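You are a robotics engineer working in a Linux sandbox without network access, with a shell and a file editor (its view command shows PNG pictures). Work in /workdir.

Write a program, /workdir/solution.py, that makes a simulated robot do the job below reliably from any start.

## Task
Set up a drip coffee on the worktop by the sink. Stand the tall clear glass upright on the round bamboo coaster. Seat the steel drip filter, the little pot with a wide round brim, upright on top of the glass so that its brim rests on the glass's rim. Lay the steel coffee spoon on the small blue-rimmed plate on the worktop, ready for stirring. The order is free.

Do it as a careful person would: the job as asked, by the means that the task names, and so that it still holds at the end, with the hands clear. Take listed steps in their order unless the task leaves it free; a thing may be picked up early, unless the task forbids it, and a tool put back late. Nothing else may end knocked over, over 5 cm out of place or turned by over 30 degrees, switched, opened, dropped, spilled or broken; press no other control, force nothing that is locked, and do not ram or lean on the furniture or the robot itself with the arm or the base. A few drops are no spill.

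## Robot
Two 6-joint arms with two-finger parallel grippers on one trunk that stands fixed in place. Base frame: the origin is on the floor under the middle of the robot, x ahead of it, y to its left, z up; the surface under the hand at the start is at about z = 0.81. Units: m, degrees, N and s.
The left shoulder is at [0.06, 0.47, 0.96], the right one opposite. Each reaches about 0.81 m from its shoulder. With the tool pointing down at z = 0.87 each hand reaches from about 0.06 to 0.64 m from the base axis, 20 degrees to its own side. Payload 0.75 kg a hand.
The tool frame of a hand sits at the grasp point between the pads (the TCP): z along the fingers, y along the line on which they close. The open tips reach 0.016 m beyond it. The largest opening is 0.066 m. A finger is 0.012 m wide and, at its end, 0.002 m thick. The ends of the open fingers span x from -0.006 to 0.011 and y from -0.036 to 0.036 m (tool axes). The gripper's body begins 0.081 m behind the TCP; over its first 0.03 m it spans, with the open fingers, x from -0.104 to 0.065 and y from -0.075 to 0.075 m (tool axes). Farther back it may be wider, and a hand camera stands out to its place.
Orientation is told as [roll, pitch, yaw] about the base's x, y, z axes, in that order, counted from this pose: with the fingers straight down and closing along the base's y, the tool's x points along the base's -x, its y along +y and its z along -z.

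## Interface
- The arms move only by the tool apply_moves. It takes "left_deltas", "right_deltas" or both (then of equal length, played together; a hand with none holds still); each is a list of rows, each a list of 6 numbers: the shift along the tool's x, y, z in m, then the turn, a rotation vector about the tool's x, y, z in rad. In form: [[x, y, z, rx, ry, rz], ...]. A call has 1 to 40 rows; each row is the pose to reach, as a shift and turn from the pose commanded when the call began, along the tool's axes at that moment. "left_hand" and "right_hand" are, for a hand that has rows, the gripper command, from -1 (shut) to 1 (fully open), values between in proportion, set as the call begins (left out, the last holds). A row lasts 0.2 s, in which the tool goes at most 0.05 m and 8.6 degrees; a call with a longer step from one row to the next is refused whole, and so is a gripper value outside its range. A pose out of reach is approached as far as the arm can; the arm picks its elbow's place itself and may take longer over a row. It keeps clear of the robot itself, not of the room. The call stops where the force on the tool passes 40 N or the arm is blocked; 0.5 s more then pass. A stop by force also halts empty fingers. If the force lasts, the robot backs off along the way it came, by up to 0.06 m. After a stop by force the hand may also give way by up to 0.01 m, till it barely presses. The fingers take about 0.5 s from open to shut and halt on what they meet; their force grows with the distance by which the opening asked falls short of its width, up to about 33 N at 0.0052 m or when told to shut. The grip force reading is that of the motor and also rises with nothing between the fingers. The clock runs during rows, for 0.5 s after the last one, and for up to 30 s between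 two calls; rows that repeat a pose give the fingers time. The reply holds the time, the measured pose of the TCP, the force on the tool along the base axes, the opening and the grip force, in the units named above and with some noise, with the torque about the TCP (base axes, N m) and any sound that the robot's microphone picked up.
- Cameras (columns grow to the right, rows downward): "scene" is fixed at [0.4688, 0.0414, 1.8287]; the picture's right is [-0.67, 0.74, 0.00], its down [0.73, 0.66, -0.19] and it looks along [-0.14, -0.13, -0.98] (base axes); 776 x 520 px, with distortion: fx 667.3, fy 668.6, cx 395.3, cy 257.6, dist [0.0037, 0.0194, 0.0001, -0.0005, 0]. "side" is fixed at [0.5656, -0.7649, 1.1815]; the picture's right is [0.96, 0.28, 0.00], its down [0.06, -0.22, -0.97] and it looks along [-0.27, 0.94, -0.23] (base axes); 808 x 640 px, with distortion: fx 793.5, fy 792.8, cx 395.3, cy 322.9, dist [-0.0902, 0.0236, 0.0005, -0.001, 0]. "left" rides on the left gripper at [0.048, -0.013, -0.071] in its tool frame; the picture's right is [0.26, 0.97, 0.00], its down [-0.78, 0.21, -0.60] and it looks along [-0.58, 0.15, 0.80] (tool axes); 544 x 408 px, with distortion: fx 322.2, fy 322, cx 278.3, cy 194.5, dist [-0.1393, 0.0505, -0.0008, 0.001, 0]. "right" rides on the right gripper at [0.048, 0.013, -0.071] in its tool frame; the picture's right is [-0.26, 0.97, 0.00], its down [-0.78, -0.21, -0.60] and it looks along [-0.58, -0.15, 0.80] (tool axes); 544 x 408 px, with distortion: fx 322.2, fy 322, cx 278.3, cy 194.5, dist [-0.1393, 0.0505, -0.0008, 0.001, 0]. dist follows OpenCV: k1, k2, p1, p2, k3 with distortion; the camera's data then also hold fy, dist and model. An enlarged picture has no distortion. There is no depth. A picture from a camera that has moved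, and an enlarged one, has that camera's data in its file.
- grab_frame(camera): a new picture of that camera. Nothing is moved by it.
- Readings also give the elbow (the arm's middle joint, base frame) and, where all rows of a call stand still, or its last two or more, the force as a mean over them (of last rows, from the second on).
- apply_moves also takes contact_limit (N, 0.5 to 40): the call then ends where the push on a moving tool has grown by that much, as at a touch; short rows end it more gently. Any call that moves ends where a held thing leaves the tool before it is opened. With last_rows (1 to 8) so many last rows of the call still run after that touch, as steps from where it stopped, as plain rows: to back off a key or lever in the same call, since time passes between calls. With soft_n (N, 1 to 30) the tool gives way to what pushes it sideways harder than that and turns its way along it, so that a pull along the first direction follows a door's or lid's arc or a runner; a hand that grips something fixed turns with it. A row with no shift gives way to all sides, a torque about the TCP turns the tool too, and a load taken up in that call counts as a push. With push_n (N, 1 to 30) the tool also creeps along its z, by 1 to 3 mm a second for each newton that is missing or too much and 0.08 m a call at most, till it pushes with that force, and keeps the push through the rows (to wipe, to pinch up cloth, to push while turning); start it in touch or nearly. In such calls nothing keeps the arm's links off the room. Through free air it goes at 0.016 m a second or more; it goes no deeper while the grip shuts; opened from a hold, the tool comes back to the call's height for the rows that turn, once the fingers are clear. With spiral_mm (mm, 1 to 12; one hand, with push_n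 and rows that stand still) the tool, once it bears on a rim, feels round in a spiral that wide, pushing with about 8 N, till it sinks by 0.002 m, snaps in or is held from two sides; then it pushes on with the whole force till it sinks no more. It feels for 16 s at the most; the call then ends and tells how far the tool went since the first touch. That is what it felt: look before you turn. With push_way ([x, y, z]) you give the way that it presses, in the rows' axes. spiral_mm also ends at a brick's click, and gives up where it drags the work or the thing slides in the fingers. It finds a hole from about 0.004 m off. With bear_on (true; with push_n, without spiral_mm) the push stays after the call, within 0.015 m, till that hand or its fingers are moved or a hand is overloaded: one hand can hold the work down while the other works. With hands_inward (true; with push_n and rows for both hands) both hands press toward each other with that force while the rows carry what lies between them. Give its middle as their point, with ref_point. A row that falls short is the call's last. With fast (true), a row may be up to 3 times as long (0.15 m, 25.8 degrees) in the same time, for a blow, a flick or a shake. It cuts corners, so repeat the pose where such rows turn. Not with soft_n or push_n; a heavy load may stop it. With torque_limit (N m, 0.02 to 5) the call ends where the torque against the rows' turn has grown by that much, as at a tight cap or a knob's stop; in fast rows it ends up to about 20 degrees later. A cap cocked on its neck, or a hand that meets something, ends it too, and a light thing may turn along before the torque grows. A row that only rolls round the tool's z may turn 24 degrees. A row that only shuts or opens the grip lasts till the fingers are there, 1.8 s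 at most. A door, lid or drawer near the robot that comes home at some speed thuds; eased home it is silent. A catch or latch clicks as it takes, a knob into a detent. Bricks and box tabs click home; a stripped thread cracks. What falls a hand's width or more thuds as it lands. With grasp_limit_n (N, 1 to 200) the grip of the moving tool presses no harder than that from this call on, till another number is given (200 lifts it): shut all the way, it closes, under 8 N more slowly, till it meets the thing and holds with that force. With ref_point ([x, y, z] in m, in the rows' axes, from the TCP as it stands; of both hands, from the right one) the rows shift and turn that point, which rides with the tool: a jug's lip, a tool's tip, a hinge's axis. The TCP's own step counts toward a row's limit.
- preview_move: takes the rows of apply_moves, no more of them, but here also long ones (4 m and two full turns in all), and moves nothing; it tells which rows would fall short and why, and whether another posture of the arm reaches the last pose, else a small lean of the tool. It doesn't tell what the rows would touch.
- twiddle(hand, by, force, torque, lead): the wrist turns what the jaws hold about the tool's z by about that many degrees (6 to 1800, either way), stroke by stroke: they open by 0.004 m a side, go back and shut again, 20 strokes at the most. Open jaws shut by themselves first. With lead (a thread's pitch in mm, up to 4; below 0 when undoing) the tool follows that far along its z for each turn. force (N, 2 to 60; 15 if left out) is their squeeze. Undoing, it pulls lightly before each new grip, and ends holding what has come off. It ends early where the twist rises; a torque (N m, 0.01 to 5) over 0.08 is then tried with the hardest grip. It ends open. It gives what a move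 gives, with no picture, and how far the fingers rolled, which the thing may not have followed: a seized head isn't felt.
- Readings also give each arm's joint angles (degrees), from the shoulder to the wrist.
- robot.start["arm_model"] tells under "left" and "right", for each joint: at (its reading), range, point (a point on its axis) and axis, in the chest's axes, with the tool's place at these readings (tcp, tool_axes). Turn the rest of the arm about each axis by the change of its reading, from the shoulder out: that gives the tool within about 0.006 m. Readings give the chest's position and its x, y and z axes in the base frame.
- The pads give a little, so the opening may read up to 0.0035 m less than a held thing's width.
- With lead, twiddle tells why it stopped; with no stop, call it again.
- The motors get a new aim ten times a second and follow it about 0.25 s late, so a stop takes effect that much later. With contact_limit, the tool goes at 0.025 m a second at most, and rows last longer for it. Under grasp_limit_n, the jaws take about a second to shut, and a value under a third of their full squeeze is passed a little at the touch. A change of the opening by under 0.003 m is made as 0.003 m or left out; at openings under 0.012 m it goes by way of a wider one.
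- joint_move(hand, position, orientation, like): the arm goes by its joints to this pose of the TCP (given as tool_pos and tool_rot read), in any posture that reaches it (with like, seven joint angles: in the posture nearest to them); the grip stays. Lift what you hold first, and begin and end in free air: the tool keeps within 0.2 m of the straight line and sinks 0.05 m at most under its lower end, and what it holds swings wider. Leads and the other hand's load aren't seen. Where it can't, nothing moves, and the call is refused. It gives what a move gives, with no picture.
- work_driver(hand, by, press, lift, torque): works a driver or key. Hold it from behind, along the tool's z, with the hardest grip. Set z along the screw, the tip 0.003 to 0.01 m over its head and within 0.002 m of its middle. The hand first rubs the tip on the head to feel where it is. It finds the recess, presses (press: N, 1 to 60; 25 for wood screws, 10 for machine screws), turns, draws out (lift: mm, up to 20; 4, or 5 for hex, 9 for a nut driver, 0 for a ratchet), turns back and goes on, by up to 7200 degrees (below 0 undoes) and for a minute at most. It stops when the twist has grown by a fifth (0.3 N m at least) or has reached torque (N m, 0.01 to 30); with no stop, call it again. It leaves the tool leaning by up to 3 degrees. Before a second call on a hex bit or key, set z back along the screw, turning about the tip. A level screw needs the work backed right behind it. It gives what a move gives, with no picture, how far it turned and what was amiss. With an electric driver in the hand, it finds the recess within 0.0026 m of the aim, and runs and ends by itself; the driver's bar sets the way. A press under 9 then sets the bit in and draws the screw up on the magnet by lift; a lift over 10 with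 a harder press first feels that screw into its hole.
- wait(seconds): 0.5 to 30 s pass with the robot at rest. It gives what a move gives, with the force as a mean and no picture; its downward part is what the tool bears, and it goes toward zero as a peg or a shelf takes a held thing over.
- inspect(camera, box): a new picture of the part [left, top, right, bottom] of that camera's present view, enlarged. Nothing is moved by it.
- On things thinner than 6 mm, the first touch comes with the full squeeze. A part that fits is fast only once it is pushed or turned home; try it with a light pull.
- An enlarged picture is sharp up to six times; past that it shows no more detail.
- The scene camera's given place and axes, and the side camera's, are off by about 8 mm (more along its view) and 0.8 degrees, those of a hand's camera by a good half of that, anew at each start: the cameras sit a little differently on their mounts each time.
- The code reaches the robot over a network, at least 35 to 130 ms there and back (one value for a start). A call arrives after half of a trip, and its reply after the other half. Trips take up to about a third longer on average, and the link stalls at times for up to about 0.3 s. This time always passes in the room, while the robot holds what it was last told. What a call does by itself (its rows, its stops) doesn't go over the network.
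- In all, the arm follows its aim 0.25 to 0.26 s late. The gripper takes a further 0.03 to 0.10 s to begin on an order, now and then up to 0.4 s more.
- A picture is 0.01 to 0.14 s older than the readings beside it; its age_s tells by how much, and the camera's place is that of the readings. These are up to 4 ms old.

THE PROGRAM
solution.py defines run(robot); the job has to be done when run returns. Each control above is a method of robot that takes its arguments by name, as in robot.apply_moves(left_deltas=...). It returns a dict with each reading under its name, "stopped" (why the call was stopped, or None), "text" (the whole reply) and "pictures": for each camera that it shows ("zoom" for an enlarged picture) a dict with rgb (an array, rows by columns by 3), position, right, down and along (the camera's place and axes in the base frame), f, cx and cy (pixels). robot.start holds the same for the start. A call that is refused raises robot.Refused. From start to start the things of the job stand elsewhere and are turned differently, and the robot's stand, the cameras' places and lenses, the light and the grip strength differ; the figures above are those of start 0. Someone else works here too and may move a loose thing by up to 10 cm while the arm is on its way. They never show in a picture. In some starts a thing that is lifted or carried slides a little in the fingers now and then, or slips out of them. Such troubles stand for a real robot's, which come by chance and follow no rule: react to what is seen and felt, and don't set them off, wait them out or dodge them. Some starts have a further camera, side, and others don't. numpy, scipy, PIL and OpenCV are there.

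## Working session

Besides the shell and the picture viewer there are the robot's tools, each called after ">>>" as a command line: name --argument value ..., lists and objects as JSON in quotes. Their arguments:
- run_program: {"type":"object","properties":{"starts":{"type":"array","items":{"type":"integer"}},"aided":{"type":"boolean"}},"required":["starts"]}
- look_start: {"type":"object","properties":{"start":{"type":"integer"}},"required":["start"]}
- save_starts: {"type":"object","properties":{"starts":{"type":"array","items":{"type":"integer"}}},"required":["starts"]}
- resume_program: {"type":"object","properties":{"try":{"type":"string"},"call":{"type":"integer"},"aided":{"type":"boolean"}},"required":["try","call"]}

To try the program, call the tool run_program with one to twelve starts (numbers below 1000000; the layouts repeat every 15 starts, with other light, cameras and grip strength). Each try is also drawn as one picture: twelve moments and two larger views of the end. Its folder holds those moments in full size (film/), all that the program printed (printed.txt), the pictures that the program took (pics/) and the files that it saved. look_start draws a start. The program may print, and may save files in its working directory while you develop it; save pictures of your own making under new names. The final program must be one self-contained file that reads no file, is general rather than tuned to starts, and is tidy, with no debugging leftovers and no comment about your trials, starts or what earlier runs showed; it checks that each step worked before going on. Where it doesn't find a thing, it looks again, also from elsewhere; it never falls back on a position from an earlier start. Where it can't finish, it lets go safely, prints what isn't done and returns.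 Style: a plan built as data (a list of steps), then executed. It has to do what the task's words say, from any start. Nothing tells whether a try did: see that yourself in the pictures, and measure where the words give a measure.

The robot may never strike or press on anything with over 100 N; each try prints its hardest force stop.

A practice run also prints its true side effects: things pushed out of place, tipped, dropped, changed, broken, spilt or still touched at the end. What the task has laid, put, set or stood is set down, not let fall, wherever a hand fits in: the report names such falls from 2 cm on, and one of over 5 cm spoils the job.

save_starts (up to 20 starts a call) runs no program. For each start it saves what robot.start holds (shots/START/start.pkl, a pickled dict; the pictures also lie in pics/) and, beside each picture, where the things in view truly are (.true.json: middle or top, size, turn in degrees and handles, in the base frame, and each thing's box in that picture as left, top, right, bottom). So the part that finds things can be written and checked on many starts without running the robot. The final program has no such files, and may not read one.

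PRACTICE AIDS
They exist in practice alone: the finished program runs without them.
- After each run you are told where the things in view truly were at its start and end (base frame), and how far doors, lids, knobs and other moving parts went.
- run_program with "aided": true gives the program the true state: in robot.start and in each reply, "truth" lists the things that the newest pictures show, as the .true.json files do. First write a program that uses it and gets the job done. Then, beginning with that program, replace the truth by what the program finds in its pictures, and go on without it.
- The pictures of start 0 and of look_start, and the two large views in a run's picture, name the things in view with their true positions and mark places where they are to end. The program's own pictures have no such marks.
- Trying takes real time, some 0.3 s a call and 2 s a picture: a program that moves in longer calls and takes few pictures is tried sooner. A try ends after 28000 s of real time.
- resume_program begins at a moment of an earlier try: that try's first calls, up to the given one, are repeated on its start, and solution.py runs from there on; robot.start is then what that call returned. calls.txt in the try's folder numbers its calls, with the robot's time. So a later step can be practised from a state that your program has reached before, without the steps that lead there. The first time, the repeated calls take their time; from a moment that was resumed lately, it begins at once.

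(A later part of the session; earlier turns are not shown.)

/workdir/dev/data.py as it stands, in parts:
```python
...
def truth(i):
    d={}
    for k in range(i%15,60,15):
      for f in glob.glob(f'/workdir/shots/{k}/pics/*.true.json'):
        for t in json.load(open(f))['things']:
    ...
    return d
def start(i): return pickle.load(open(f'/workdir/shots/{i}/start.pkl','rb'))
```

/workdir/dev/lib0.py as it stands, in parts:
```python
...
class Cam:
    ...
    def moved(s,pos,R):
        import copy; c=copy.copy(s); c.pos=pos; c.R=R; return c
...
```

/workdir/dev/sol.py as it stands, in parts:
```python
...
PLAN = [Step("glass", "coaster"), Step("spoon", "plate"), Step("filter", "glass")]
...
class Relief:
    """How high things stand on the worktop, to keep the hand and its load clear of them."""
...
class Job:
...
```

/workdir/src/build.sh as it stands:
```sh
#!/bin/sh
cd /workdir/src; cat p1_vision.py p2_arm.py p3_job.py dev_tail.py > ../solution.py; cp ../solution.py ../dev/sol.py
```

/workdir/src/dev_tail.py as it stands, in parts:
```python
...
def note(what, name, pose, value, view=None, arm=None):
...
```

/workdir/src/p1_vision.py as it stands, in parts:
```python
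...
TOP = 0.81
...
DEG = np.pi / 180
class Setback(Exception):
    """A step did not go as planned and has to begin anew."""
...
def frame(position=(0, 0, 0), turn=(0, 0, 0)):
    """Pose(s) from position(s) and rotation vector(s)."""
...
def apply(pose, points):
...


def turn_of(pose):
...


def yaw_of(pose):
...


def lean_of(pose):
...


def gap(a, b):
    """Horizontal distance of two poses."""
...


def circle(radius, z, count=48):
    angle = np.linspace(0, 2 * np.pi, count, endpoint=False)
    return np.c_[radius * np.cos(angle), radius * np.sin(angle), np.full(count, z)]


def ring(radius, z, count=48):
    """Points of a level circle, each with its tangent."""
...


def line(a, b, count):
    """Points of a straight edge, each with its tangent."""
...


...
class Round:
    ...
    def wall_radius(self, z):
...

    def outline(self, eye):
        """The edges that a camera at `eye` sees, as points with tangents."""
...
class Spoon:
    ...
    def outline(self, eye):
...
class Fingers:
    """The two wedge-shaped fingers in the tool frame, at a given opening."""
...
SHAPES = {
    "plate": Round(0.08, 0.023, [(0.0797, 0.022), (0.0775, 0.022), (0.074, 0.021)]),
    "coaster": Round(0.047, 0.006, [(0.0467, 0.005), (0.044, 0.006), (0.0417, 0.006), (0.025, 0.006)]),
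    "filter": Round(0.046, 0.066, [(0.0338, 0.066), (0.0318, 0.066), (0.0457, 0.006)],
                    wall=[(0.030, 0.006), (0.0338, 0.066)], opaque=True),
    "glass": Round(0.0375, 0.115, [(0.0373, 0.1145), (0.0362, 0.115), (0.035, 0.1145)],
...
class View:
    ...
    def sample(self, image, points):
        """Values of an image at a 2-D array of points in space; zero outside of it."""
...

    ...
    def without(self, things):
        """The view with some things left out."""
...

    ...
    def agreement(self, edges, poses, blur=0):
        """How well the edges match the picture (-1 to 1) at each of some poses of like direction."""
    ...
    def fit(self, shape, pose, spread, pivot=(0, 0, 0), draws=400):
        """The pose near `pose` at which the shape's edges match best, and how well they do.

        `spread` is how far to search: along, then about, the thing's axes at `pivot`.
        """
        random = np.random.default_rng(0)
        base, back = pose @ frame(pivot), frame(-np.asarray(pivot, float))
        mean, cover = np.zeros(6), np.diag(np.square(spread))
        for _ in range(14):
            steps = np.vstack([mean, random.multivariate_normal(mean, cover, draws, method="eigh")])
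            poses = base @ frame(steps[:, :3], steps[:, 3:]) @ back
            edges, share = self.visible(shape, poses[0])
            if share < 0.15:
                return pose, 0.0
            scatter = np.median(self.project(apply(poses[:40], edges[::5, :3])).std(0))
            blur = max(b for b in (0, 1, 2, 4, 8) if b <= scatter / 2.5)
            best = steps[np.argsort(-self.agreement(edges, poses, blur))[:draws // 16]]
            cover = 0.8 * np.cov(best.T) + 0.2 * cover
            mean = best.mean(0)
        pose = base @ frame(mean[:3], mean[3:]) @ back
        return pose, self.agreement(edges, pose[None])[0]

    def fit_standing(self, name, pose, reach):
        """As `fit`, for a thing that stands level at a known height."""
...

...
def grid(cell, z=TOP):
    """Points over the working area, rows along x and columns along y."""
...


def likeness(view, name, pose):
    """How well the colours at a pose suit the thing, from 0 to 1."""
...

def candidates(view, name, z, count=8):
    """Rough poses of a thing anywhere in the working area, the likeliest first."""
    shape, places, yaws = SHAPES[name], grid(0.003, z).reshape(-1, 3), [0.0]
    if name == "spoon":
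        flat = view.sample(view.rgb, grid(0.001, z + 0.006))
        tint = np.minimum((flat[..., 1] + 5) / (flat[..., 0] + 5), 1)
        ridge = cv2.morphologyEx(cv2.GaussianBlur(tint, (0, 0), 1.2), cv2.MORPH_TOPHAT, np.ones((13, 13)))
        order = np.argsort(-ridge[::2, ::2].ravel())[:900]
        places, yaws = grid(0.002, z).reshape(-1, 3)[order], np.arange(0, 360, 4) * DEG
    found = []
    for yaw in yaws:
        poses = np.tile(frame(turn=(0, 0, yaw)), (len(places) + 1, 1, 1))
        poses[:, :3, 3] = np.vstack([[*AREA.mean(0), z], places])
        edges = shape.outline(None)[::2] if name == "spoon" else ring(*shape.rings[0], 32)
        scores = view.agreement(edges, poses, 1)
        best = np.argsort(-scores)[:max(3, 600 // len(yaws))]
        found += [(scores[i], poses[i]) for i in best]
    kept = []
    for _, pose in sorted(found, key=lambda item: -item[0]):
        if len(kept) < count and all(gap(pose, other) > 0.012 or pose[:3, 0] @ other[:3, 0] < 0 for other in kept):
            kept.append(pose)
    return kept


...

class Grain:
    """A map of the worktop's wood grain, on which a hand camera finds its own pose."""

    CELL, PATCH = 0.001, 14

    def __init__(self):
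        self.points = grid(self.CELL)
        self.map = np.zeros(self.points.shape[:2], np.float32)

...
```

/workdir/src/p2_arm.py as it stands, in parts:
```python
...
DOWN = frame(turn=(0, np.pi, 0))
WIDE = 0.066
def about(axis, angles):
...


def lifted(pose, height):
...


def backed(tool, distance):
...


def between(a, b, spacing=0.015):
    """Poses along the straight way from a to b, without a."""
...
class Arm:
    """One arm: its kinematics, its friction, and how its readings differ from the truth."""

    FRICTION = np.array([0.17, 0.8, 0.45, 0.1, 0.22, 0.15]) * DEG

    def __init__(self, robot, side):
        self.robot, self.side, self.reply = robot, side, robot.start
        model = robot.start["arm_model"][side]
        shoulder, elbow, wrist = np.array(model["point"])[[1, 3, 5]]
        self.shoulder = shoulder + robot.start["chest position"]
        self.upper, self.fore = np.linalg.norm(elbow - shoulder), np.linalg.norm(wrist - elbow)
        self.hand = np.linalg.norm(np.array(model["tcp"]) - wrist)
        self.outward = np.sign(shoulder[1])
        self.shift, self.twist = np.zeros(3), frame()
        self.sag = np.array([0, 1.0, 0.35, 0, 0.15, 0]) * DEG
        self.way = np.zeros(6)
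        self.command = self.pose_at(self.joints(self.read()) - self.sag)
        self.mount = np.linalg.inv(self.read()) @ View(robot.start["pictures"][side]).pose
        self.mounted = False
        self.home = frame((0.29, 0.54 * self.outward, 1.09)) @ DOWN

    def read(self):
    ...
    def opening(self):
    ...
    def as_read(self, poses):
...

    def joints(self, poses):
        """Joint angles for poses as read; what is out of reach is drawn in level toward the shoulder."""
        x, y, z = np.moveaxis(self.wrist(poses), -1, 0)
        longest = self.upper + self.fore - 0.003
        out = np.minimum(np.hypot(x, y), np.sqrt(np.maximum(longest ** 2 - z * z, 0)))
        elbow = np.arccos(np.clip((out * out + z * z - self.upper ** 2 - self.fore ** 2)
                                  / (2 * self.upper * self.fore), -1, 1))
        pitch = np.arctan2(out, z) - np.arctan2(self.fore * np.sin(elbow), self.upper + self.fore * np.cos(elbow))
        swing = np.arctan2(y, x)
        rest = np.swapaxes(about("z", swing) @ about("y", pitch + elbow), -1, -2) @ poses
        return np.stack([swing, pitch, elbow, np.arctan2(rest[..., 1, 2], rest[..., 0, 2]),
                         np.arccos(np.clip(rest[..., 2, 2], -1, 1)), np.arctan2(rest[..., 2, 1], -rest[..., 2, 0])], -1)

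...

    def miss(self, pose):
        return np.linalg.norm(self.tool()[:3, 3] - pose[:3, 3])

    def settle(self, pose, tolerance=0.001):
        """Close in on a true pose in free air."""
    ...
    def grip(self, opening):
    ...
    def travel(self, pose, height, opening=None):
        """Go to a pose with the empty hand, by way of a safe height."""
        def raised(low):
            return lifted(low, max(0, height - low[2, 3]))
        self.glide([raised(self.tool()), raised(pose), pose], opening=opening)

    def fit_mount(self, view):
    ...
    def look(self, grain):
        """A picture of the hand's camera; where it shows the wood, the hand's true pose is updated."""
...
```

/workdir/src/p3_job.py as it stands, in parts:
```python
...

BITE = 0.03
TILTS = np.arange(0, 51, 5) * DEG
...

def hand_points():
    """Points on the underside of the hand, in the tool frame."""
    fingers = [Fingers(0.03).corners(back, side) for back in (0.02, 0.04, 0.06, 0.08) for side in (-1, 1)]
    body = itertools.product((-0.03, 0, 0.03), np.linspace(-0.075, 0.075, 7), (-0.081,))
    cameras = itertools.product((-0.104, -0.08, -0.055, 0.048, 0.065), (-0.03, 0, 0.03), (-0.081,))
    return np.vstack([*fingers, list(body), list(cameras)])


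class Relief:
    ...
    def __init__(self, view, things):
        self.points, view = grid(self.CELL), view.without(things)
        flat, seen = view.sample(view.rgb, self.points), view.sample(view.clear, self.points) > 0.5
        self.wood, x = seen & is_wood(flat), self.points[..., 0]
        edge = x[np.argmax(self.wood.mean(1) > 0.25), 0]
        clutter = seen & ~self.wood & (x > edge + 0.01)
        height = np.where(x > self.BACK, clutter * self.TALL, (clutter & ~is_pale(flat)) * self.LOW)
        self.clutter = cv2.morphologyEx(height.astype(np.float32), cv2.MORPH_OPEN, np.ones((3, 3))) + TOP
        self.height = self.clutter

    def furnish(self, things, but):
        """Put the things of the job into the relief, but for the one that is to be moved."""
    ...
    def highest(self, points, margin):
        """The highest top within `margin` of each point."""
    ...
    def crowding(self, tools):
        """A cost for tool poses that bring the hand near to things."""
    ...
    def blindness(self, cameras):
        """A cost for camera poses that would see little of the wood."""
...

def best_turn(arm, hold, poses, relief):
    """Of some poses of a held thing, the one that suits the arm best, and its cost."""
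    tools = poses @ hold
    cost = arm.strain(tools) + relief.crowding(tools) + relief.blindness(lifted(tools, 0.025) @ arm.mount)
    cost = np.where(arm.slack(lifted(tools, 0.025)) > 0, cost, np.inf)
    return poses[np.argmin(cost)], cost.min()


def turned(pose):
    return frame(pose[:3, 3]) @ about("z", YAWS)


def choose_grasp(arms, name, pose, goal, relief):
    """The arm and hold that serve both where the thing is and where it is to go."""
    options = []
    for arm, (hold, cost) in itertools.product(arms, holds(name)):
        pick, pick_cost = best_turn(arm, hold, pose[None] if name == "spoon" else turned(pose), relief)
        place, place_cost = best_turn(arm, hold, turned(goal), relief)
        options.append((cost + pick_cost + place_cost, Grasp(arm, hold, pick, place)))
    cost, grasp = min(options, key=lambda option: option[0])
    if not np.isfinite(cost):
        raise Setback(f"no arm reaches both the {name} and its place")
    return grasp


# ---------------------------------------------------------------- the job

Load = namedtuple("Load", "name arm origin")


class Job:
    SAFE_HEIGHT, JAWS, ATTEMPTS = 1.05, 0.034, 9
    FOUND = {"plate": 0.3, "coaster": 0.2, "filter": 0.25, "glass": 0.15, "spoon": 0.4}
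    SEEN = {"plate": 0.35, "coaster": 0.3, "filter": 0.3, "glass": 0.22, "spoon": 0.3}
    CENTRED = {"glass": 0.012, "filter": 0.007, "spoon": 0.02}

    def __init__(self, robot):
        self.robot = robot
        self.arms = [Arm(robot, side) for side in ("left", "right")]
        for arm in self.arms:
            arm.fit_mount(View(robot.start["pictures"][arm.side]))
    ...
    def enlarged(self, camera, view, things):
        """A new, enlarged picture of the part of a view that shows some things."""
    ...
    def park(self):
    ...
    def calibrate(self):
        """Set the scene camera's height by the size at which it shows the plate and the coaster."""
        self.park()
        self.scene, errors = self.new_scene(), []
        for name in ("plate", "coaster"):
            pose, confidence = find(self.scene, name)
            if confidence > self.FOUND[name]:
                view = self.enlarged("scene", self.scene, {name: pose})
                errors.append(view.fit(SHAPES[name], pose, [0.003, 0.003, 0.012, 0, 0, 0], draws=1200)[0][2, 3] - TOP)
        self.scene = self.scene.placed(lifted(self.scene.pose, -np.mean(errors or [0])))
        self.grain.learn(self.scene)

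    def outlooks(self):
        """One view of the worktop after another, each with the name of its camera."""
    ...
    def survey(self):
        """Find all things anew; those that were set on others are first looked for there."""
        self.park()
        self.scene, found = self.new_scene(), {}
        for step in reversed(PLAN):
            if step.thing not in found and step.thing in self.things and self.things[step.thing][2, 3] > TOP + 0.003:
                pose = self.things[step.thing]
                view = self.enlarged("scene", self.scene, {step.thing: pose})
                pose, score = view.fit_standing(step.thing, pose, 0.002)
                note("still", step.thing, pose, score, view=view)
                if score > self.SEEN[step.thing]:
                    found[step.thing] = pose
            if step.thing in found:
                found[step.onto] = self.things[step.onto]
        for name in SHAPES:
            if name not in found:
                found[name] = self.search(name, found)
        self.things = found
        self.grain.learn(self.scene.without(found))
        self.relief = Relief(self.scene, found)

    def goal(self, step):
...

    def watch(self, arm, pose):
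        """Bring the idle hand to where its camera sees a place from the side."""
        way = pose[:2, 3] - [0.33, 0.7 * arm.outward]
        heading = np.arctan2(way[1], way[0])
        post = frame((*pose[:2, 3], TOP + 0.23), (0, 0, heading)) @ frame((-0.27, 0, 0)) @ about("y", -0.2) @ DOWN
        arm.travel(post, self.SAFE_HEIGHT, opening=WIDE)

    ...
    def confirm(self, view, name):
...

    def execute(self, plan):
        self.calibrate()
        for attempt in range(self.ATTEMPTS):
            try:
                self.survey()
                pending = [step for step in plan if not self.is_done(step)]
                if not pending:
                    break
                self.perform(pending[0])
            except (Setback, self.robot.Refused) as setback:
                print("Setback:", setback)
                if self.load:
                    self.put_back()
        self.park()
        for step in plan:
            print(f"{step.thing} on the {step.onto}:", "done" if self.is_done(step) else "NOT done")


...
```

```bash
cd /workdir/src; python3 - <<'E'
v=open('p1_vision.py').read()
v=v.replace('''        `spread` is how far to search: along, then about, the thing's axes at `pivot`.
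        """''','''        `spread` is how far to search: along, then about, the thing's axes at `pivot`.
        Of poses that match alike, the nearer one wins.
        """''')
v=v.replace('''            best = steps[np.argsort(-self.agreement(edges, poses, blur))[:draws // 16]]
''','''            doubt = 0.003 * np.square(steps / (np.array(spread) + 1e-6)).sum(1)
            best = steps[np.argsort(doubt - self.agreement(edges, poses, blur))[:draws // 16]]
''')
v=v.replace('''def circle(radius''','''def facing(eye, aim):
    """The pose of a hand camera at `eye` that looks at `aim`."""
    along = (aim - eye) / np.linalg.norm(aim - eye)
    right = np.array([-along[1], along[0], 0]) / np.hypot(*along[:2])
    pose = frame(eye)
    pose[:3, :3] = np.column_stack([right, np.cross(along, right), along])
    return pose


def circle(radius''')
open('p1_vision.py','w').write(v)

a=open('p2_arm.py').read()
a=a.replace('''    FRICTION = np.array([0.17, 0.8, 0.45, 0.1, 0.22, 0.15]) * DEG

''','')
a=a.replace('''        self.sag = np.array([0, 1.0, 0.35, 0, 0.15, 0]) * DEG
        self.way = np.zeros(6)
        self.command = self.pose_at(self.joints(self.read()) - self.sag)
''','''        self.way, self.offset, self.stiction = np.zeros(6), np.zeros(6), np.zeros(6)
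        self.command = self.command_for(self.joints(self.read()))
''')
i=a.index('    def joints(self'); j=a.index('    def miss(self')
a=a[:i]+'''    def joints(self, poses, slack=0.0):
        """Joint angles for poses as read; what leaves less slack is drawn in level toward the shoulder."""
        x, y, z = np.moveaxis(self.wrist(poses), -1, 0)
        longest = self.upper + self.fore - 0.005 - slack
        out = np.minimum(np.hypot(x, y), np.sqrt(np.maximum(longest ** 2 - z * z, 0)))
        elbow = np.arccos(np.clip((out * out + z * z - self.upper ** 2 - self.fore ** 2)
                                  / (2 * self.upper * self.fore), -1, 1))
        pitch = np.arctan2(out, z) - np.arctan2(self.fore * np.sin(elbow), self.upper + self.fore * np.cos(elbow))
        swing = np.arctan2(y, x)
        rest = np.swapaxes(about("z", swing) @ about("y", pitch + elbow), -1, -2) @ poses
        return np.stack([swing, pitch, elbow, np.arctan2(rest[..., 1, 2], rest[..., 0, 2]),
                         np.arccos(np.clip(rest[..., 2, 2], -1, 1)), np.arctan2(rest[..., 2, 1], -rest[..., 2, 0])], -1)

    def pose_at(self, joints):
        pose = frame(self.shoulder)
        for axis, angle, length in zip("zyyzyz", np.moveaxis(joints, -1, 0), (0, self.upper, self.fore, 0, 0, self.hand)):
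            pose = pose @ about(axis, angle) @ frame((0, 0, length))
        return pose

    def skeleton(self, poses):
        """Points along the arm from the tool to the elbow."""
        swing, pitch = np.moveaxis(self.joints(poses)[..., :2], -1, 0)
        elbow = self.shoulder + self.upper * (about("z", swing) @ about("y", pitch))[..., :3, 2]
        tool, wrist = poses[..., :3, 3], self.shoulder + self.wrist(poses)
        return np.stack([tool, (tool + wrist) / 2, wrist, (wrist + elbow) / 2, elbow], -2)

    def strain(self, poses):
        """A cost that grows toward the ends of the arm's reach and of its joints' ranges.

        Near full stretch the joints' friction reads as a large force, which would stop the arm.
        """
        slack, joints = self.slack(poses), self.joints(self.as_read(poses)) / DEG
        cost = (np.maximum(0.075 - slack, 0) / 0.025) ** 2 + (np.maximum(slack - 0.36, 0) / 0.04) ** 2
        cost += 0.4 * (joints[..., 3] / 60) ** 2 + 0.3 * (joints[..., 5] / 90) ** 2
        free = (slack > 0) & (np.abs(joints[..., 3]) < 100) & (np.abs(joints[..., 5]) < 160)
        return np.where(free & (joints[..., 4] > 15) & (joints[..., 4] < 120), cost, np.inf)

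    def command_for(self, joints):
        """The pose to command so that the joints, against their sag and friction, come to these angles."""
        lever = self.upper * np.sin(joints[1]) + self.fore * np.sin(joints[1] + joints[2])
        sag = np.array([0, 3.5 * lever - 0.3, 0.35, 0, 0.15, 0]) * DEG + self.offset
        friction = np.array([0.16, 1.4 * lever + 0.35, 0.5, 0.12, 0.2, 0.14]) * DEG + self.stiction
        return self.pose_at(joints - sag + self.way * friction)

    def send(self, commands, **options):
        """Play commanded poses as rows; a stop ends the step."""
        for first in range(0, len(commands), 40):
            part = commands[first:first + 40]
            steps = np.linalg.inv(self.command) @ np.array(part)
            rows = [[*map(float, step[:3, 3]), *map(float, turn_of(step))] for step in steps]
            self.reply = self.robot.apply_moves(**{self.side + "_deltas": rows}, **options)
            self.command = part[-1]
            if self.reply["stopped"]:
                self.way, self.offset, self.command = np.zeros(6), np.zeros(6), self.read()
                raise Setback(f"the {self.side} arm {self.reply['stopped']}")

    def glide(self, poses, pace=0.03, touching=False, opening=None):
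        """Go through true poses, leading each joint by its friction; `pace` is the length of a row."""
        knots = self.joints(np.array([self.read(), *self.as_read(np.array(poses))]))
        fine = np.vstack([knots[:1]] + [np.linspace(a, b, 9)[1:] for a, b in zip(knots, knots[1:])])
        shifts = np.linalg.norm(np.diff(self.pose_at(fine)[:, :3, 3], axis=0), axis=1)
        effort = np.cumsum(np.r_[0, np.maximum(shifts, 0.25 * np.abs(np.diff(fine, axis=0)).max(1))]) / pace
        count = int(1.3 * effort[-1]) + 1
        share = np.arange(1, count + 1) / count
        eased = share - 0.7 * np.sin(2 * np.pi * share) / (2 * np.pi)
        path = np.column_stack([np.interp(eased * effort[-1], effort, column) for column in fine.T])
        commands, reached, former_way = [self.command], knots[0], self.way
        for joints in path:
            moving = np.abs(joints - reached) > 0.06 * DEG
            self.way, reached = np.where(moving, np.sign(joints - reached), self.way), np.where(moving, joints, reached)
            commands += between(commands[-1], self.command_for(reached), 0.048)
        options = {} if opening is None else {self.side + "_hand": 2 * opening / WIDE - 1}
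        self.send(commands[1:] + commands[-1:], **options)
        if not touching:
            self.learn(self.joints(self.read()) - reached, former_way, np.ptp(knots, axis=0).max() < 10 * DEG)

    def learn(self, error, former_way, near):
        """Put a joint's error down to its sag or, where it turned back on a short way, half to its friction."""
        turned_back = near * (self.way * former_way < 0)
        self.offset += 0.8 * error * (1 - turned_back / 2)
        self.stiction = np.clip(self.stiction - 0.4 * error * turned_back * self.way, -0.4 * DEG, 0.6 * DEG)

    def go_straight(self, pose, pace=0.015, touching=False):
        self.glide(between(self.tool(), pose), pace, touching)

'''+a[j:]
a=a.replace('''        def raised(low):
            return lifted(low, max(0, height - low[2, 3]))
''','''        def raised(low):
            high = lifted(low, max(0, height - low[2, 3]))
            return self.pose_at(self.joints(high, min(0.045, self.slack(low))))
''')
open('p2_arm.py','w').write(a)

s=open('p3_job.py').read()
i=s.index('BITE = 0.03'); j=s.index('def hand_points')
s=s[:i]+'''BITE = {"glass": 0.04, "filter": 0.03, "spoon": 0.012}
ROLL = {"glass": 4.5 * DEG, "filter": -3 * DEG}
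TILTS = np.arange(0, 56, 5) * DEG
YAWS = np.arange(-180, 180, 10) * DEG
Grasp = namedtuple("Grasp", "arm hold pick place")


def holds(name, arm):
    """Ways to hold a thing, as tool poses in its frame, each with a cost.

    The glass and the filter are wider than the jaws. They are pinched by their wall,
    on the side from which the hand's camera sees them whole.
    """
    shape, to_tool = SHAPES[name], DOWN @ frame(-Fingers.tip)
    for tilt in TILTS:
        if name == "spoon":
            for x, yaw in itertools.product((0.005, -0.012, -0.03), (0, np.pi)):
                tip = frame((x, 0, 0.0015 + 0.005 * np.sin(tilt)), (0, 0, yaw))
                yield tip @ about("y", -tilt) @ to_tool, (tilt / 0.6) ** 2 + 25 * abs(x - 0.005)
        else:
            z = shape.height - BITE[name] * np.cos(tilt)
            tip = frame((BITE[name] * np.sin(tilt) / 2, -arm.outward * (shape.wall_radius(z) - 0.001), z))
            yield tip @ about("x", arm.outward * ROLL[name]) @ about("y", -tilt) @ to_tool, (tilt / 0.45) ** 2


'''+s[j:]
i=s.index('def best_turn'); j=s.index('# ---------------------------------------------------------------- the job')
s=s[:i]+'''def best_turn(arm, hold, poses, relief):
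    """Of some poses of a held thing, the one that suits the arm best, and its cost."""
    tools = poses @ hold
    raised = lifted(tools, 0.025)
    cost = arm.strain(raised) + relief.crowding(tools) + relief.blindness(raised @ arm.mount)
    return poses[np.argmin(cost)], cost.min()


def turned(pose):
    return frame(pose[:3, 3]) @ about("z", YAWS)


def choose_grasp(arms, name, pose, goal, relief):
    """The arm and hold that serve both where the thing is and where it is to go."""
    options = []
    for arm in arms:
        for hold, cost in holds(name, arm):
            pick, pick_cost = best_turn(arm, hold, pose[None] if name == "spoon" else turned(pose), relief)
            place, place_cost = best_turn(arm, hold, turned(goal), relief)
            options.append((cost + pick_cost + place_cost, Grasp(arm, hold, pick, place)))
    cost, grasp = min(options, key=lambda option: option[0])
    if not np.isfinite(cost):
        raise Setback(f"no arm reaches both the {name} and its place")
    return grasp


def choose_route(arm, name, hold, start, end, relief):
    """Poses of a carried thing from above `start` to above `end`: low, and round things rather than over them."""
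    shape = SHAPES[name]
    foot = line((-0.075, 0, 0), (0.075, 0, 0), 9)[:, :3] if name == "spoon" else circle(shape.radius, 0, 12)
    points = np.vstack([foot, foot / 2, apply(hold, hand_points())])
    a, b, share = start[:3, 3] * [1, 1, 0], end[:3, 3] * [1, 1, 0], np.linspace(0, 1, 31)[:, None]
    swerves = np.array([[x, y, 0] for x, y in itertools.product(np.linspace(-0.12, 0.12, 9), repeat=2)])
    tracks = a + share * (b - a) + 4 * share * (1 - share) * swerves[:, None]
    walked = np.cumsum(np.linalg.norm(np.diff(tracks, axis=1, prepend=tracks[:, :1]), axis=2), axis=1)
    turn, options = yaw_of(np.linalg.inv(start) @ end), []
    for turn in (turn, turn - 2 * np.pi * np.sign(turn)):
        poses = frame(tracks, (yaw_of(start) + share * turn) * [0, 0, 1])
        swept = apply(poses, points)
        needed = (relief.highest(swept, 0.015) - swept[..., 2]).max(-1)
        needed[:, [0, -1]] = np.maximum(needed[:, [0, -1]], [start[2, 3] - CLEARANCE, end[2, 3]])
        poses[..., 2, 3] = (needed[:, None] - 2 * np.abs(walked[:, None] - walked[..., None])).max(-1) + CLEARANCE
        risk = 60 * (poses[..., 2, 3] - TOP) + 10 * (tracks[..., 0] < relief.edge + 0.04)
        cost = np.minimum(arm.strain(poses @ hold), 50).max(1) + 10 * (1 + risk).mean(1) * walked[:, -1] + abs(turn)
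        options.append((cost.min(), poses[np.argmin(cost)]))
    return min(options, key=lambda option: option[0])[1]


def choose_post(arm, aim, busy, relief):
    """A tool pose from which the idle hand's camera sees `aim` from the side, clear of the busy arm's points."""
    cameras = []
    for distance, bearing in itertools.product(np.arange(0.28, 0.56, 0.04), np.arange(50, 141, 10) * DEG * arm.outward):
        height = max(aim[2] + 0.62 * distance, 1.12)
        cameras.append(facing(np.r_[aim[:2] + distance * np.array([np.cos(bearing), np.sin(bearing)]), height], aim))
    cameras = np.array(cameras)
    tools, eyes = cameras @ np.linalg.inv(arm.mount), cameras[:, :3, 3]
    apart = np.linalg.norm(arm.skeleton(tools)[:, :, None] - busy.reshape(-1, 3), axis=-1).min((1, 2))
    sights = aim + np.linspace(0.25, 0.7, 8)[:, None] * (eyes - aim)[:, None]
    blocked = (relief.highest(sights, 0.03) > sights[..., 2] - 0.02).any(1)
    cost = arm.strain(tools) + relief.blindness(cameras) + 8 * np.linalg.norm(eyes - aim, axis=1) + 2 * blocked
    cost += (np.maximum(0.28 - apart, 0) / 0.03) ** 2 + 20 * (eyes[:, 0] > relief.BACK - 0.08)
    return tools[np.argmin(cost)]


'''+s[j:]
s=s.replace('TILTS = np.arange(0, 56','CLEARANCE = 0.018\nTILTS = np.arange(0, 56')
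s=s.replace('''        edge = x[np.argmax(self.wood.mean(1) > 0.25), 0]
        clutter = seen & ~self.wood & (x > edge + 0.01)''','''        self.edge = x[np.argmax(self.wood.mean(1) > 0.25), 0]
        clutter = seen & ~self.wood & (x > self.edge + 0.01)''')
i=s.index('    def watch(self'); j=s.index('    def execute(self')
s=s[:i]+'''    def confirm(self, arm, sight, name):
        """The pose of a standing thing as the watching hand sees it; it must not have been moved."""
        view = self.enlarged(arm.side, sight, {name: self.things[name]})
        if self.load:
            view = view.without({self.load.name: self.held()})
        pose, score = view.fit_standing(name, self.things[name], 0.002)
        note("confirm", name, pose, score, view=view, arm=arm)
        if score < self.SEEN[name] or gap(pose, self.things[name]) > 0.008:
            raise Setback(f"the {name} is not where it was seen")
        return pose

    # ------------------------------------------------------------ handling

    def pick(self, name, grasp):
        arm, pose = grasp.arm, grasp.pick
        arm.travel(backed(pose @ grasp.hold, BITE[name] + 0.05), self.SAFE_HEIGHT, opening=self.JAWS)
        for distance in (BITE[name] + 0.015, 0):
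            view = arm.look(self.grain)
            pose, score = view.fit_standing(name, pose, 0.003)
            note("pick sees", name, pose, score, view=view, arm=arm)
            if score < self.SEEN[name]:
                raise Setback(f"the {name} is not where it was seen")
            if distance:
                arm.settle(backed(pose @ grasp.hold, distance), 0.003)
        if name == "spoon":
            arm.settle(backed(pose @ grasp.hold, 0.005), 0.002)
            arm.go_straight(pose @ grasp.hold, 0.006, touching=True)
        else:
            arm.go_straight(pose @ grasp.hold, 0.008)
            arm.settle(pose @ grasp.hold, 0.0025)
        note("at grasp", name, arm.tool() @ np.linalg.inv(grasp.hold), arm.miss(pose @ grasp.hold))
        arm.grip(0)
        note("shut", name, arm.tool() @ np.linalg.inv(grasp.hold), arm.opening())
        self.load, self.hold = Load(name, arm, pose), grasp.hold
        arm.go_straight(lifted(pose, CLEARANCE) @ grasp.hold, 0.008)
        self.check_hold()
        if self.held()[2, 3] < pose[2, 3] + 0.005:
            raise Setback(f"the {name} has not come up with the hand")

    def held(self):
        return self.load.arm.tool() @ np.linalg.inv(self.hold)

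    def check_hold(self):
        """See in the hand's camera how the thing sits in the fingers now."""
        name, arm, _ = self.load
        if arm.opening() < 0.0008:
            raise Setback(f"the {name} is not in the fingers")
        view, fits = arm.look(self.grain), []
        spread = [0.004, 0.0005, 0.002, 0, 0.08, 0.02] if name == "spoon" else [0.0015, 0.001, 0.003, 0.04, 0.06, 0]
        for slide in [0] if name == "spoon" else np.arange(0, BITE[name], 0.007):
            guess = self.held() @ frame((0, 0, -slide))
            tips = (np.linalg.inv(guess) @ arm.tool())[:3, 3]
            pose, score = view.fit(SHAPES[name], guess, spread, tips, draws=600)
            fits.append((score - 0.03 * (slide > 0), pose))
        score, pose = max(fits, key=lambda fit: fit[0])
        note("held", name, pose, np.r_[score, arm.opening(), (np.linalg.inv(self.held()) @ pose)[2, 3], turn_of(np.linalg.inv(self.held()) @ pose) / DEG], view=view, arm=arm)
        if score > self.SEEN[name]:
            self.hold = np.linalg.inv(pose) @ arm.tool()

    def carry(self, place):
        """Take the load to just above a place."""
        name, arm, _ = self.load
        route = choose_route(arm, name, self.hold, self.held(), place, self.relief)
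        note("route", name, route[15], np.round(route[::3, 2, 3] - TOP, 3))
        arm.glide(between(arm.tool(), route[0] @ self.hold) + list(route[1:] @ self.hold), 0.018)
        self.check_hold()

    def lower(self, place):
        """Lower the load till it bears on what is under it."""
        name, arm, _ = self.load
        for depth in (0.001, 0.004):
            arm.go_straight(lifted(place, -depth) @ self.hold, 0.005, touching=True)
            note("down", name, self.held(), depth)
            if self.held()[2, 3] < place[2, 3] + 0.001:
                break

    def release(self):
        name, arm, _ = self.load
        self.things[name] = self.held()
        arm.grip(self.JAWS)
        self.load = None
        arm.go_straight(backed(arm.tool(), BITE[name] + 0.03), 0.012)

    def put_back(self):
        """Set the load down where it was taken from."""
        name, arm, origin = self.load
        if arm.opening() < 0.0008:
            return self.release()
        self.check_hold()
        if gap(self.held(), origin) > 0.015:
            self.carry(origin)
        place = frame((*self.held()[:2, 3], origin[2, 3]), (0, 0, yaw_of(self.held())))
        arm.go_straight(lifted(place, 0.004) @ self.hold, 0.008, touching=True)
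        self.lower(place)
        self.release()

    def perform(self, step):
        name = step.thing
        self.relief.furnish(self.things, but=name)
        grasp = choose_grasp(self.arms, name, self.things[name], self.goal(step), self.relief)
        arm, other, place = grasp.arm, self.arms[grasp.arm is self.arms[0]], grasp.place
        note("grasp " + arm.side, name, grasp.pick, np.round([yaw_of(grasp.pick) / DEG, yaw_of(grasp.place) / DEG, 180 - lean_of(grasp.hold) / DEG, grasp.hold[1, 3], arm.slack(grasp.pick @ grasp.hold), arm.slack(grasp.place @ grasp.hold)], 3))
        route = choose_route(arm, name, grasp.hold, grasp.pick, place, self.relief) @ grasp.hold
        busy = arm.skeleton(np.concatenate([route, lifted(route[[0, -1]], 0.12)]))
        other.travel(choose_post(other, place[:3, 3] + [0, 0, 0.02], busy, self.relief), self.SAFE_HEIGHT, opening=WIDE)
        sight = other.look(self.grain)
        self.pick(name, grasp)
        target = self.confirm(other, sight, step.onto)
        self.carry(place)
        self.confirm(other, sight, step.onto)
        for above in (0.012, 0.008):
            arm.settle(lifted(place, above) @ self.hold, 0.002)
            view = self.enlarged(other.side, sight, {name: self.held()})
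            note("believed", name, self.held(), 0)
            pose, score = view.fit(SHAPES[name], self.held(), [0.002, 0.002, 0.001, 0.01, 0.01, 0])
            note("watch held", name, pose, score, view=view)
            if score > self.SEEN[name]:
                error = (pose[:3, 3] - target[:3, 3]) - (self.held()[:3, 3] - self.things[step.onto][:3, 3])
                place = frame(self.goal(step)[:3, 3] - 0.5 * error * [1, 1, 0], (0, 0, yaw_of(place)))
        self.check_hold()
        self.lower(place)
        view = self.enlarged(other.side, sight, {name: self.held()})
        pose, score = view.fit(SHAPES[name], self.held(), [0.002, 0.002, 0.001, 0.01, 0.01, 0])
        note("seated", name, pose, score, view=view)
        self.release()
        view = self.enlarged(other.side, sight, {name: place})
        pose, score = view.fit(SHAPES[name], place, [0.002, 0.002, 0.001, 0.02, 0.02, 0.02 * (name == "spoon")])
        note("after", name, pose, score, view=view, arm=other)

'''+s[j:]
s=s.replace('''            if confidence > self.FOUND[name]:
                pose, score = self.enlarged(camera, view, {name: pose}).fit_standing(name, pose, 0.002)
                note("found", name, pose, score)
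                self.park()
                return pose
''','''            if confidence > self.FOUND[name]:
                pose, score = self.enlarged(camera, view, {name: pose}).fit_standing(name, pose, 0.002)
                note("found", name, pose, score)
                if score > self.SEEN[name]:
                    self.park()
                    return pose
''')
s=s.replace('''                pose = self.things[step.thing]
                view = self.enlarged("scene", self.scene, {step.thing: pose})
                pose, score = view.fit_standing(step.thing, pose, 0.002)
''','''                pose = self.goal(step)
                view = self.enlarged("scene", self.scene, {step.thing: pose, step.onto: self.things[step.onto]})
                pose, score = find_near(view, step.thing, pose, SHAPES[step.onto].radius / 2)
''')
s=s.replace('ATTEMPTS = 1.05, 0.034, 9','ATTEMPTS = 1.04, 0.034, 7')
s=s.replace('''                print("Setback:", setback)
''','''                print("Setback:", setback)
                if "not to be seen" in str(setback):
                    break
''')
open('p3_job.py','w').write(s)

v=open('p1_vision.py').read()
i=v.index('def candidates('); j=v.index('class Grain')
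v=v[:i]+'''def candidates(view, name, places, blur=1, count=8):
    """Rough poses of a thing at some of the given places, the likeliest first."""
    shape, found = SHAPES[name], []
    yaws = np.arange(0, 360, 4) * DEG if name == "spoon" else [0.0]
    edges = shape.outline(None)[::2] if name == "spoon" else ring(*shape.rings[0], 32)
    for yaw in yaws:
        poses = np.tile(frame(turn=(0, 0, yaw)), (len(places) + 1, 1, 1))
        poses[:, :3, 3] = np.vstack([places.mean(0), places])
        scores = view.agreement(edges, poses, blur)
        found += [(scores[i], poses[i]) for i in np.argsort(-scores)[:max(3, 600 // len(yaws))]]
    kept = []
    for _, pose in sorted(found, key=lambda item: -item[0]):
        if len(kept) < count and all(gap(pose, other) > 0.012 or pose[:3, 0] @ other[:3, 0] < 0.9 for other in kept):
            kept.append(pose)
    return kept


def find(view, name):
    """The best pose of a thing anywhere on the worktop, with a measure of confidence."""
    places = grid(0.003).reshape(-1, 3)
    if name == "spoon":
        flat = view.sample(view.rgb, grid(0.001, TOP + 0.006))
        tint = np.minimum((flat[..., 1] + 5) / (flat[..., 0] + 5), 1)
        ridge = cv2.morphologyEx(cv2.GaussianBlur(tint, (0, 0), 1.2), cv2.MORPH_TOPHAT, np.ones((13, 13)))
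        places = grid(0.002).reshape(-1, 3)[np.argsort(-ridge[::2, ::2].ravel())[:900]]
    fits = [view.fit_standing(name, rough, 0.003) for rough in candidates(view, name, places)]
    return max(((pose, score * likeness(view, name, pose)) for pose, score in fits), key=lambda fit: fit[1])


def find_near(view, name, pose, reach):
    """The best pose of a thing within reach of a pose, and how well its edges match."""
    steps = np.arange(-reach, reach, 0.002)
    places = pose[:3, 3] + [[x, y, 0] for x, y in itertools.product(steps, steps)]
    return max((view.fit_standing(name, rough, 0.002) for rough in candidates(view, name, places, 2, 5)),
               key=lambda fit: fit[1])


'''+v[j:]
open('p1_vision.py','w').write(v)
E
sh build.sh; cd ../dev; cat t_plan.py; cat data.py
```

```text
from sol import *; from data import *; import time
class Rb:
    def __init__(s,st): s.start=st
g,X=pickle.load(open('fing.pkl','rb'))
for i in range(15):
    t0=time.time(); j=Job(Rb(start(i))); t=truth(i); t1=time.time()
    for k,a in enumerate(j.arms):
        nom=Arm(j.robot,a.side).mount; d=a.mount[:3,3]-nom[:3,3]-X[2*i+k][:3]
        if not a.mounted or np.abs(d).max()>0.0012: print('  mount',a.side,a.mounted,np.round(d*1000,1))
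    j.things={n:frame([*t[n]['centre'][:2],TOP],[0,0,t[n]['yaw']*DEG]) for n in t}; o=[]
    for st in PLAN:
        rel=Relief(j.scene,j.things,st.thing); gr=choose_grasp(j.arms,st.thing,j.things[st.thing],j.goal(st),rel); j.things[st.thing]=gr.place
        o.append(f"{st.thing} {gr.arm.side[0]} t{180-lean_of(gr.hold)/DEG:.0f} y{yaw_of(gr.pick@gr.hold@DOWN)/DEG:.0f}>{yaw_of(gr.place@gr.hold@DOWN)/DEG:.0f} s{gr.arm.slack(gr.pick@gr.hold)*1000:.0f},{gr.arm.slack(gr.place@gr.hold)*1000:.0f} c{rel.crowding(gr.pick@gr.hold):.0f},{rel.crowding(gr.place@gr.hold):.0f}")
    print(i,' | '.join(o),'%.1f %.1fs'%(t1-t0,time.time()-t1))
import json,glob,pickle,numpy as np
NAMES={'tall glass':'glass','bamboo coaster':'coaster','drip coffee filter':'filter','coffee spoon':'spoon','small plate':'plate'}
def truth(i):
    d={}
    for k in range(i%15,60,15):
      for f in glob.glob(f'/workdir/shots/{k}/pics/*.true.json'):
        for t in json.load(open(f))['things']:
            if t['name'] in NAMES and t['centre'][2]>0.8 and t['centre'][1]>-0.4: d[NAMES[t['name']]]=t
    return d
def start(i): return pickle.load(open(f'/workdir/shots/{i}/start.pkl','rb'))
```

```bash
cd /workdir/dev; grep -c "choose_route" sol.py; cat > t_plan.py <<'E'
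from sol import *; from data import *; import time
class Rb:
    def __init__(s,st): s.start=st
for i in range(15):
    t0=time.time(); j=Job(Rb(start(i))); t=truth(i); t1=time.time()
    j.things={n:frame([*t[n]['centre'][:2],TOP],[0,0,t[n]['yaw']*DEG]) for n in t}; o=[]
    # use pictures in which no arm hides the worktop where there is one
    rel=Relief(j.scene,{n:p for n,p in j.things.items()})
    rel.clutter[rel.points[...,0]<0.65]=TOP
    for f in glob.glob(f'/workdir/shots/{i}/pics/*.true.json'):
        for x in json.load(open(f))['things']:
            if 'lime' in x['name']: rel.clutter[np.linalg.norm(rel.points[...,:2]-x['centre'][:2],axis=2)<0.022]=TOP+0.042
    rel.edge=0.26
    for st in PLAN:
        rel.furnish(j.things,st.thing); gr=choose_grasp(j.arms,st.thing,j.things[st.thing],j.goal(st),rel)
        arm=gr.arm; other=j.arms[arm is j.arms[0]]
        ro=choose_route(arm,st.thing,gr.hold,gr.pick,gr.place,rel); route=ro@gr.hold
        busy=arm.skeleton(np.concatenate([route,lifted(route[[0,-1]],0.12)]))
        post=choose_post(other,gr.place[:3,3]+[0,0,0.02],busy,rel)
        apart=np.linalg.norm(other.skeleton(post)[:,None]-busy.reshape(-1,3),axis=-1).min()
        j.things[st.thing]=gr.place
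        o.append(f"{st.thing} {gr.arm.side[0]} t{180-lean_of(gr.hold)/DEG:.0f} y{yaw_of(gr.pick@gr.hold@DOWN)/DEG:.0f}>{yaw_of(gr.place@gr.hold@DOWN)/DEG:.0f} s{arm.slack(route).min()*1000:.0f} c{rel.crowding(gr.pick@gr.hold):.0f},{rel.crowding(gr.place@gr.hold):.0f} h{(ro[:,2,3].max()-TOP)*1000:.0f} L{np.linalg.norm(np.diff(ro[:,:2,3],axis=0),axis=1).sum()*100:.0f} post d{gap(post@other.mount,gr.place)*100:.0f} a{apart*100:.0f} s{other.slack(post)*1000:.0f}")
    print(i,' | '.join(o),'%.1fs'%(time.time()-t1))
E
python3 t_plan.py
```

```text
3
0 glass r t20 y62>72 s72 c0,0 h24 L28 post d36 a28 s121 | spoon l t30 y-32>-50 s53 c0,2 h41 L23 post d32 a27 s148 | filter r t15 y39>59 s43 c0,0 h139 L18 post d48 a27 s157 0.7s
1 glass r t30 y53>63 s74 c0,0 h24 L32 post d36 a26 s117 | spoon l t20 y-2>-40 s63 c0,0 h41 L15 post d36 a28 s111 | filter r t25 y69>59 s62 c0,0 h139 L18 post d44 a27 s140 0.7s
2 glass r t35 y73>73 s67 c0,0 h24 L26 post d36 a28 s213 | spoon l t20 y6>-30 s87 c0,0 h41 L23 post d36 a29 s99 | filter l t25 y-49>-69 s72 c0,0 h139 L24 post d36 a28 s169 0.7s
3 glass r t4 y40>60 s91 c0,0 h24 L19 post d36 a27 s175 | spoon l t35 y-77>-40 s61 c0,2 h41 L23 post d32 a27 s91 | filter r t35 y68>28 s60 c0,0 h139 L22 post d44 a27 s97 0.7s
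4 glass r t20 y72>52 s68 c0,0 h24 L28 post d40 a30 s237 | spoon l t20 y-58>-40 s64 c0,0 h41 L27 post d32 a27 s105 | filter r t25 y49>19 s53 c0,0 h139 L18 post d48 a30 s162 0.7s
5 glass r t30 y63>63 s62 c0,0 h24 L22 post d36 a27 s153 | spoon l t35 y37>-40 s45 c0,2 h41 L24 post d36 a29 s101 | filter r t30 y68>28 s54 c0,0 h139 L19 post d44 a27 s150 0.8s
6 glass r t20 y62>72 s67 c0,0 h24 L27 post d36 a29 s65 | spoon l t10 y-106>-100 s78 c0,0 h41 L22 post d40 a32 s70 | filter l t25 y-59>-69 s62 c0,0 h139 L21 post d36 a28 s145 0.8s
7 glass r t25 y72>72 s70 c0,0 h24 L30 post d36 a28 s124 | spoon l t35 y72>-40 s43 c0,2 h41 L30 post d32 a27 s109 | filter r t6 y70>50 s61 c0,0 h139 L21 post d44 a28 s83 0.7s
8 glass r t16 y71>61 s74 c0,0 h24 L24 post d36 a27 s158 | spoon l t25 y-36>-40 s30 c0,2 h41 L25 post d32 a27 s90 | filter r t15 y59>49 s75 c0,0 h139 L19 post d48 a28 s106 0.6s
9 glass r t11 y81>71 s66 c0,0 h60 L22 post d36 a27 s233 | spoon l t20 y-130>-30 s59 c0,0 h41 L31 post d36 a28 s83 | filter l t25 y-49>-69 s76 c0,0 h139 L21 post d36 a27 s114 0.8s
10 glass r t20 y62>62 s71 c0,0 h24 L23 post d36 a27 s99 | spoon l t35 y180>-50 s56 c0,2 h41 L22 post d36 a30 s149 | filter r t15 y49>49 s44 c0,0 h139 L19 post d48 a29 s146 0.7s
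11 glass r t7 y80>60 s71 c0,0 h24 L26 post d36 a28 s92 | spoon l t30 y-5>-60 s48 c2,2 h41 L18 post d32 a28 s142 | filter r t20 y59>49 s56 c0,0 h139 L20 post d40 a26 s86 0.6s
12 glass r t35 y73>73 s57 c0,0 h24 L25 post d36 a28 s144 | spoon l t15 y-60>-30 s70 c0,0 h41 L29 post d40 a32 s95 | filter l t25 y-49>-79 s69 c0,0 h139 L19 post d36 a27 s226 0.7s
13 glass r t45 y64>54 s58 c0,0 h24 L25 post d36 a28 s91 | spoon l t20 y-12>-40 s91 c0,0 h41 L20 post d40 a33 s82 | filter l t10 y-49>-59 s76 c0,0 h139 L17 post d36 a27 s75 0.8s
14 glass r t40 y54>54 s59 c0,0 h24 L24 post d36 a28 s108 | spoon l t15 y-85>-60 s74 c2,0 h41 L19 post d48 a27 s70 | filter l t20 y-29>-59 s105 c0,0 h139 L22 post d36 a27 s106 0.8s
```

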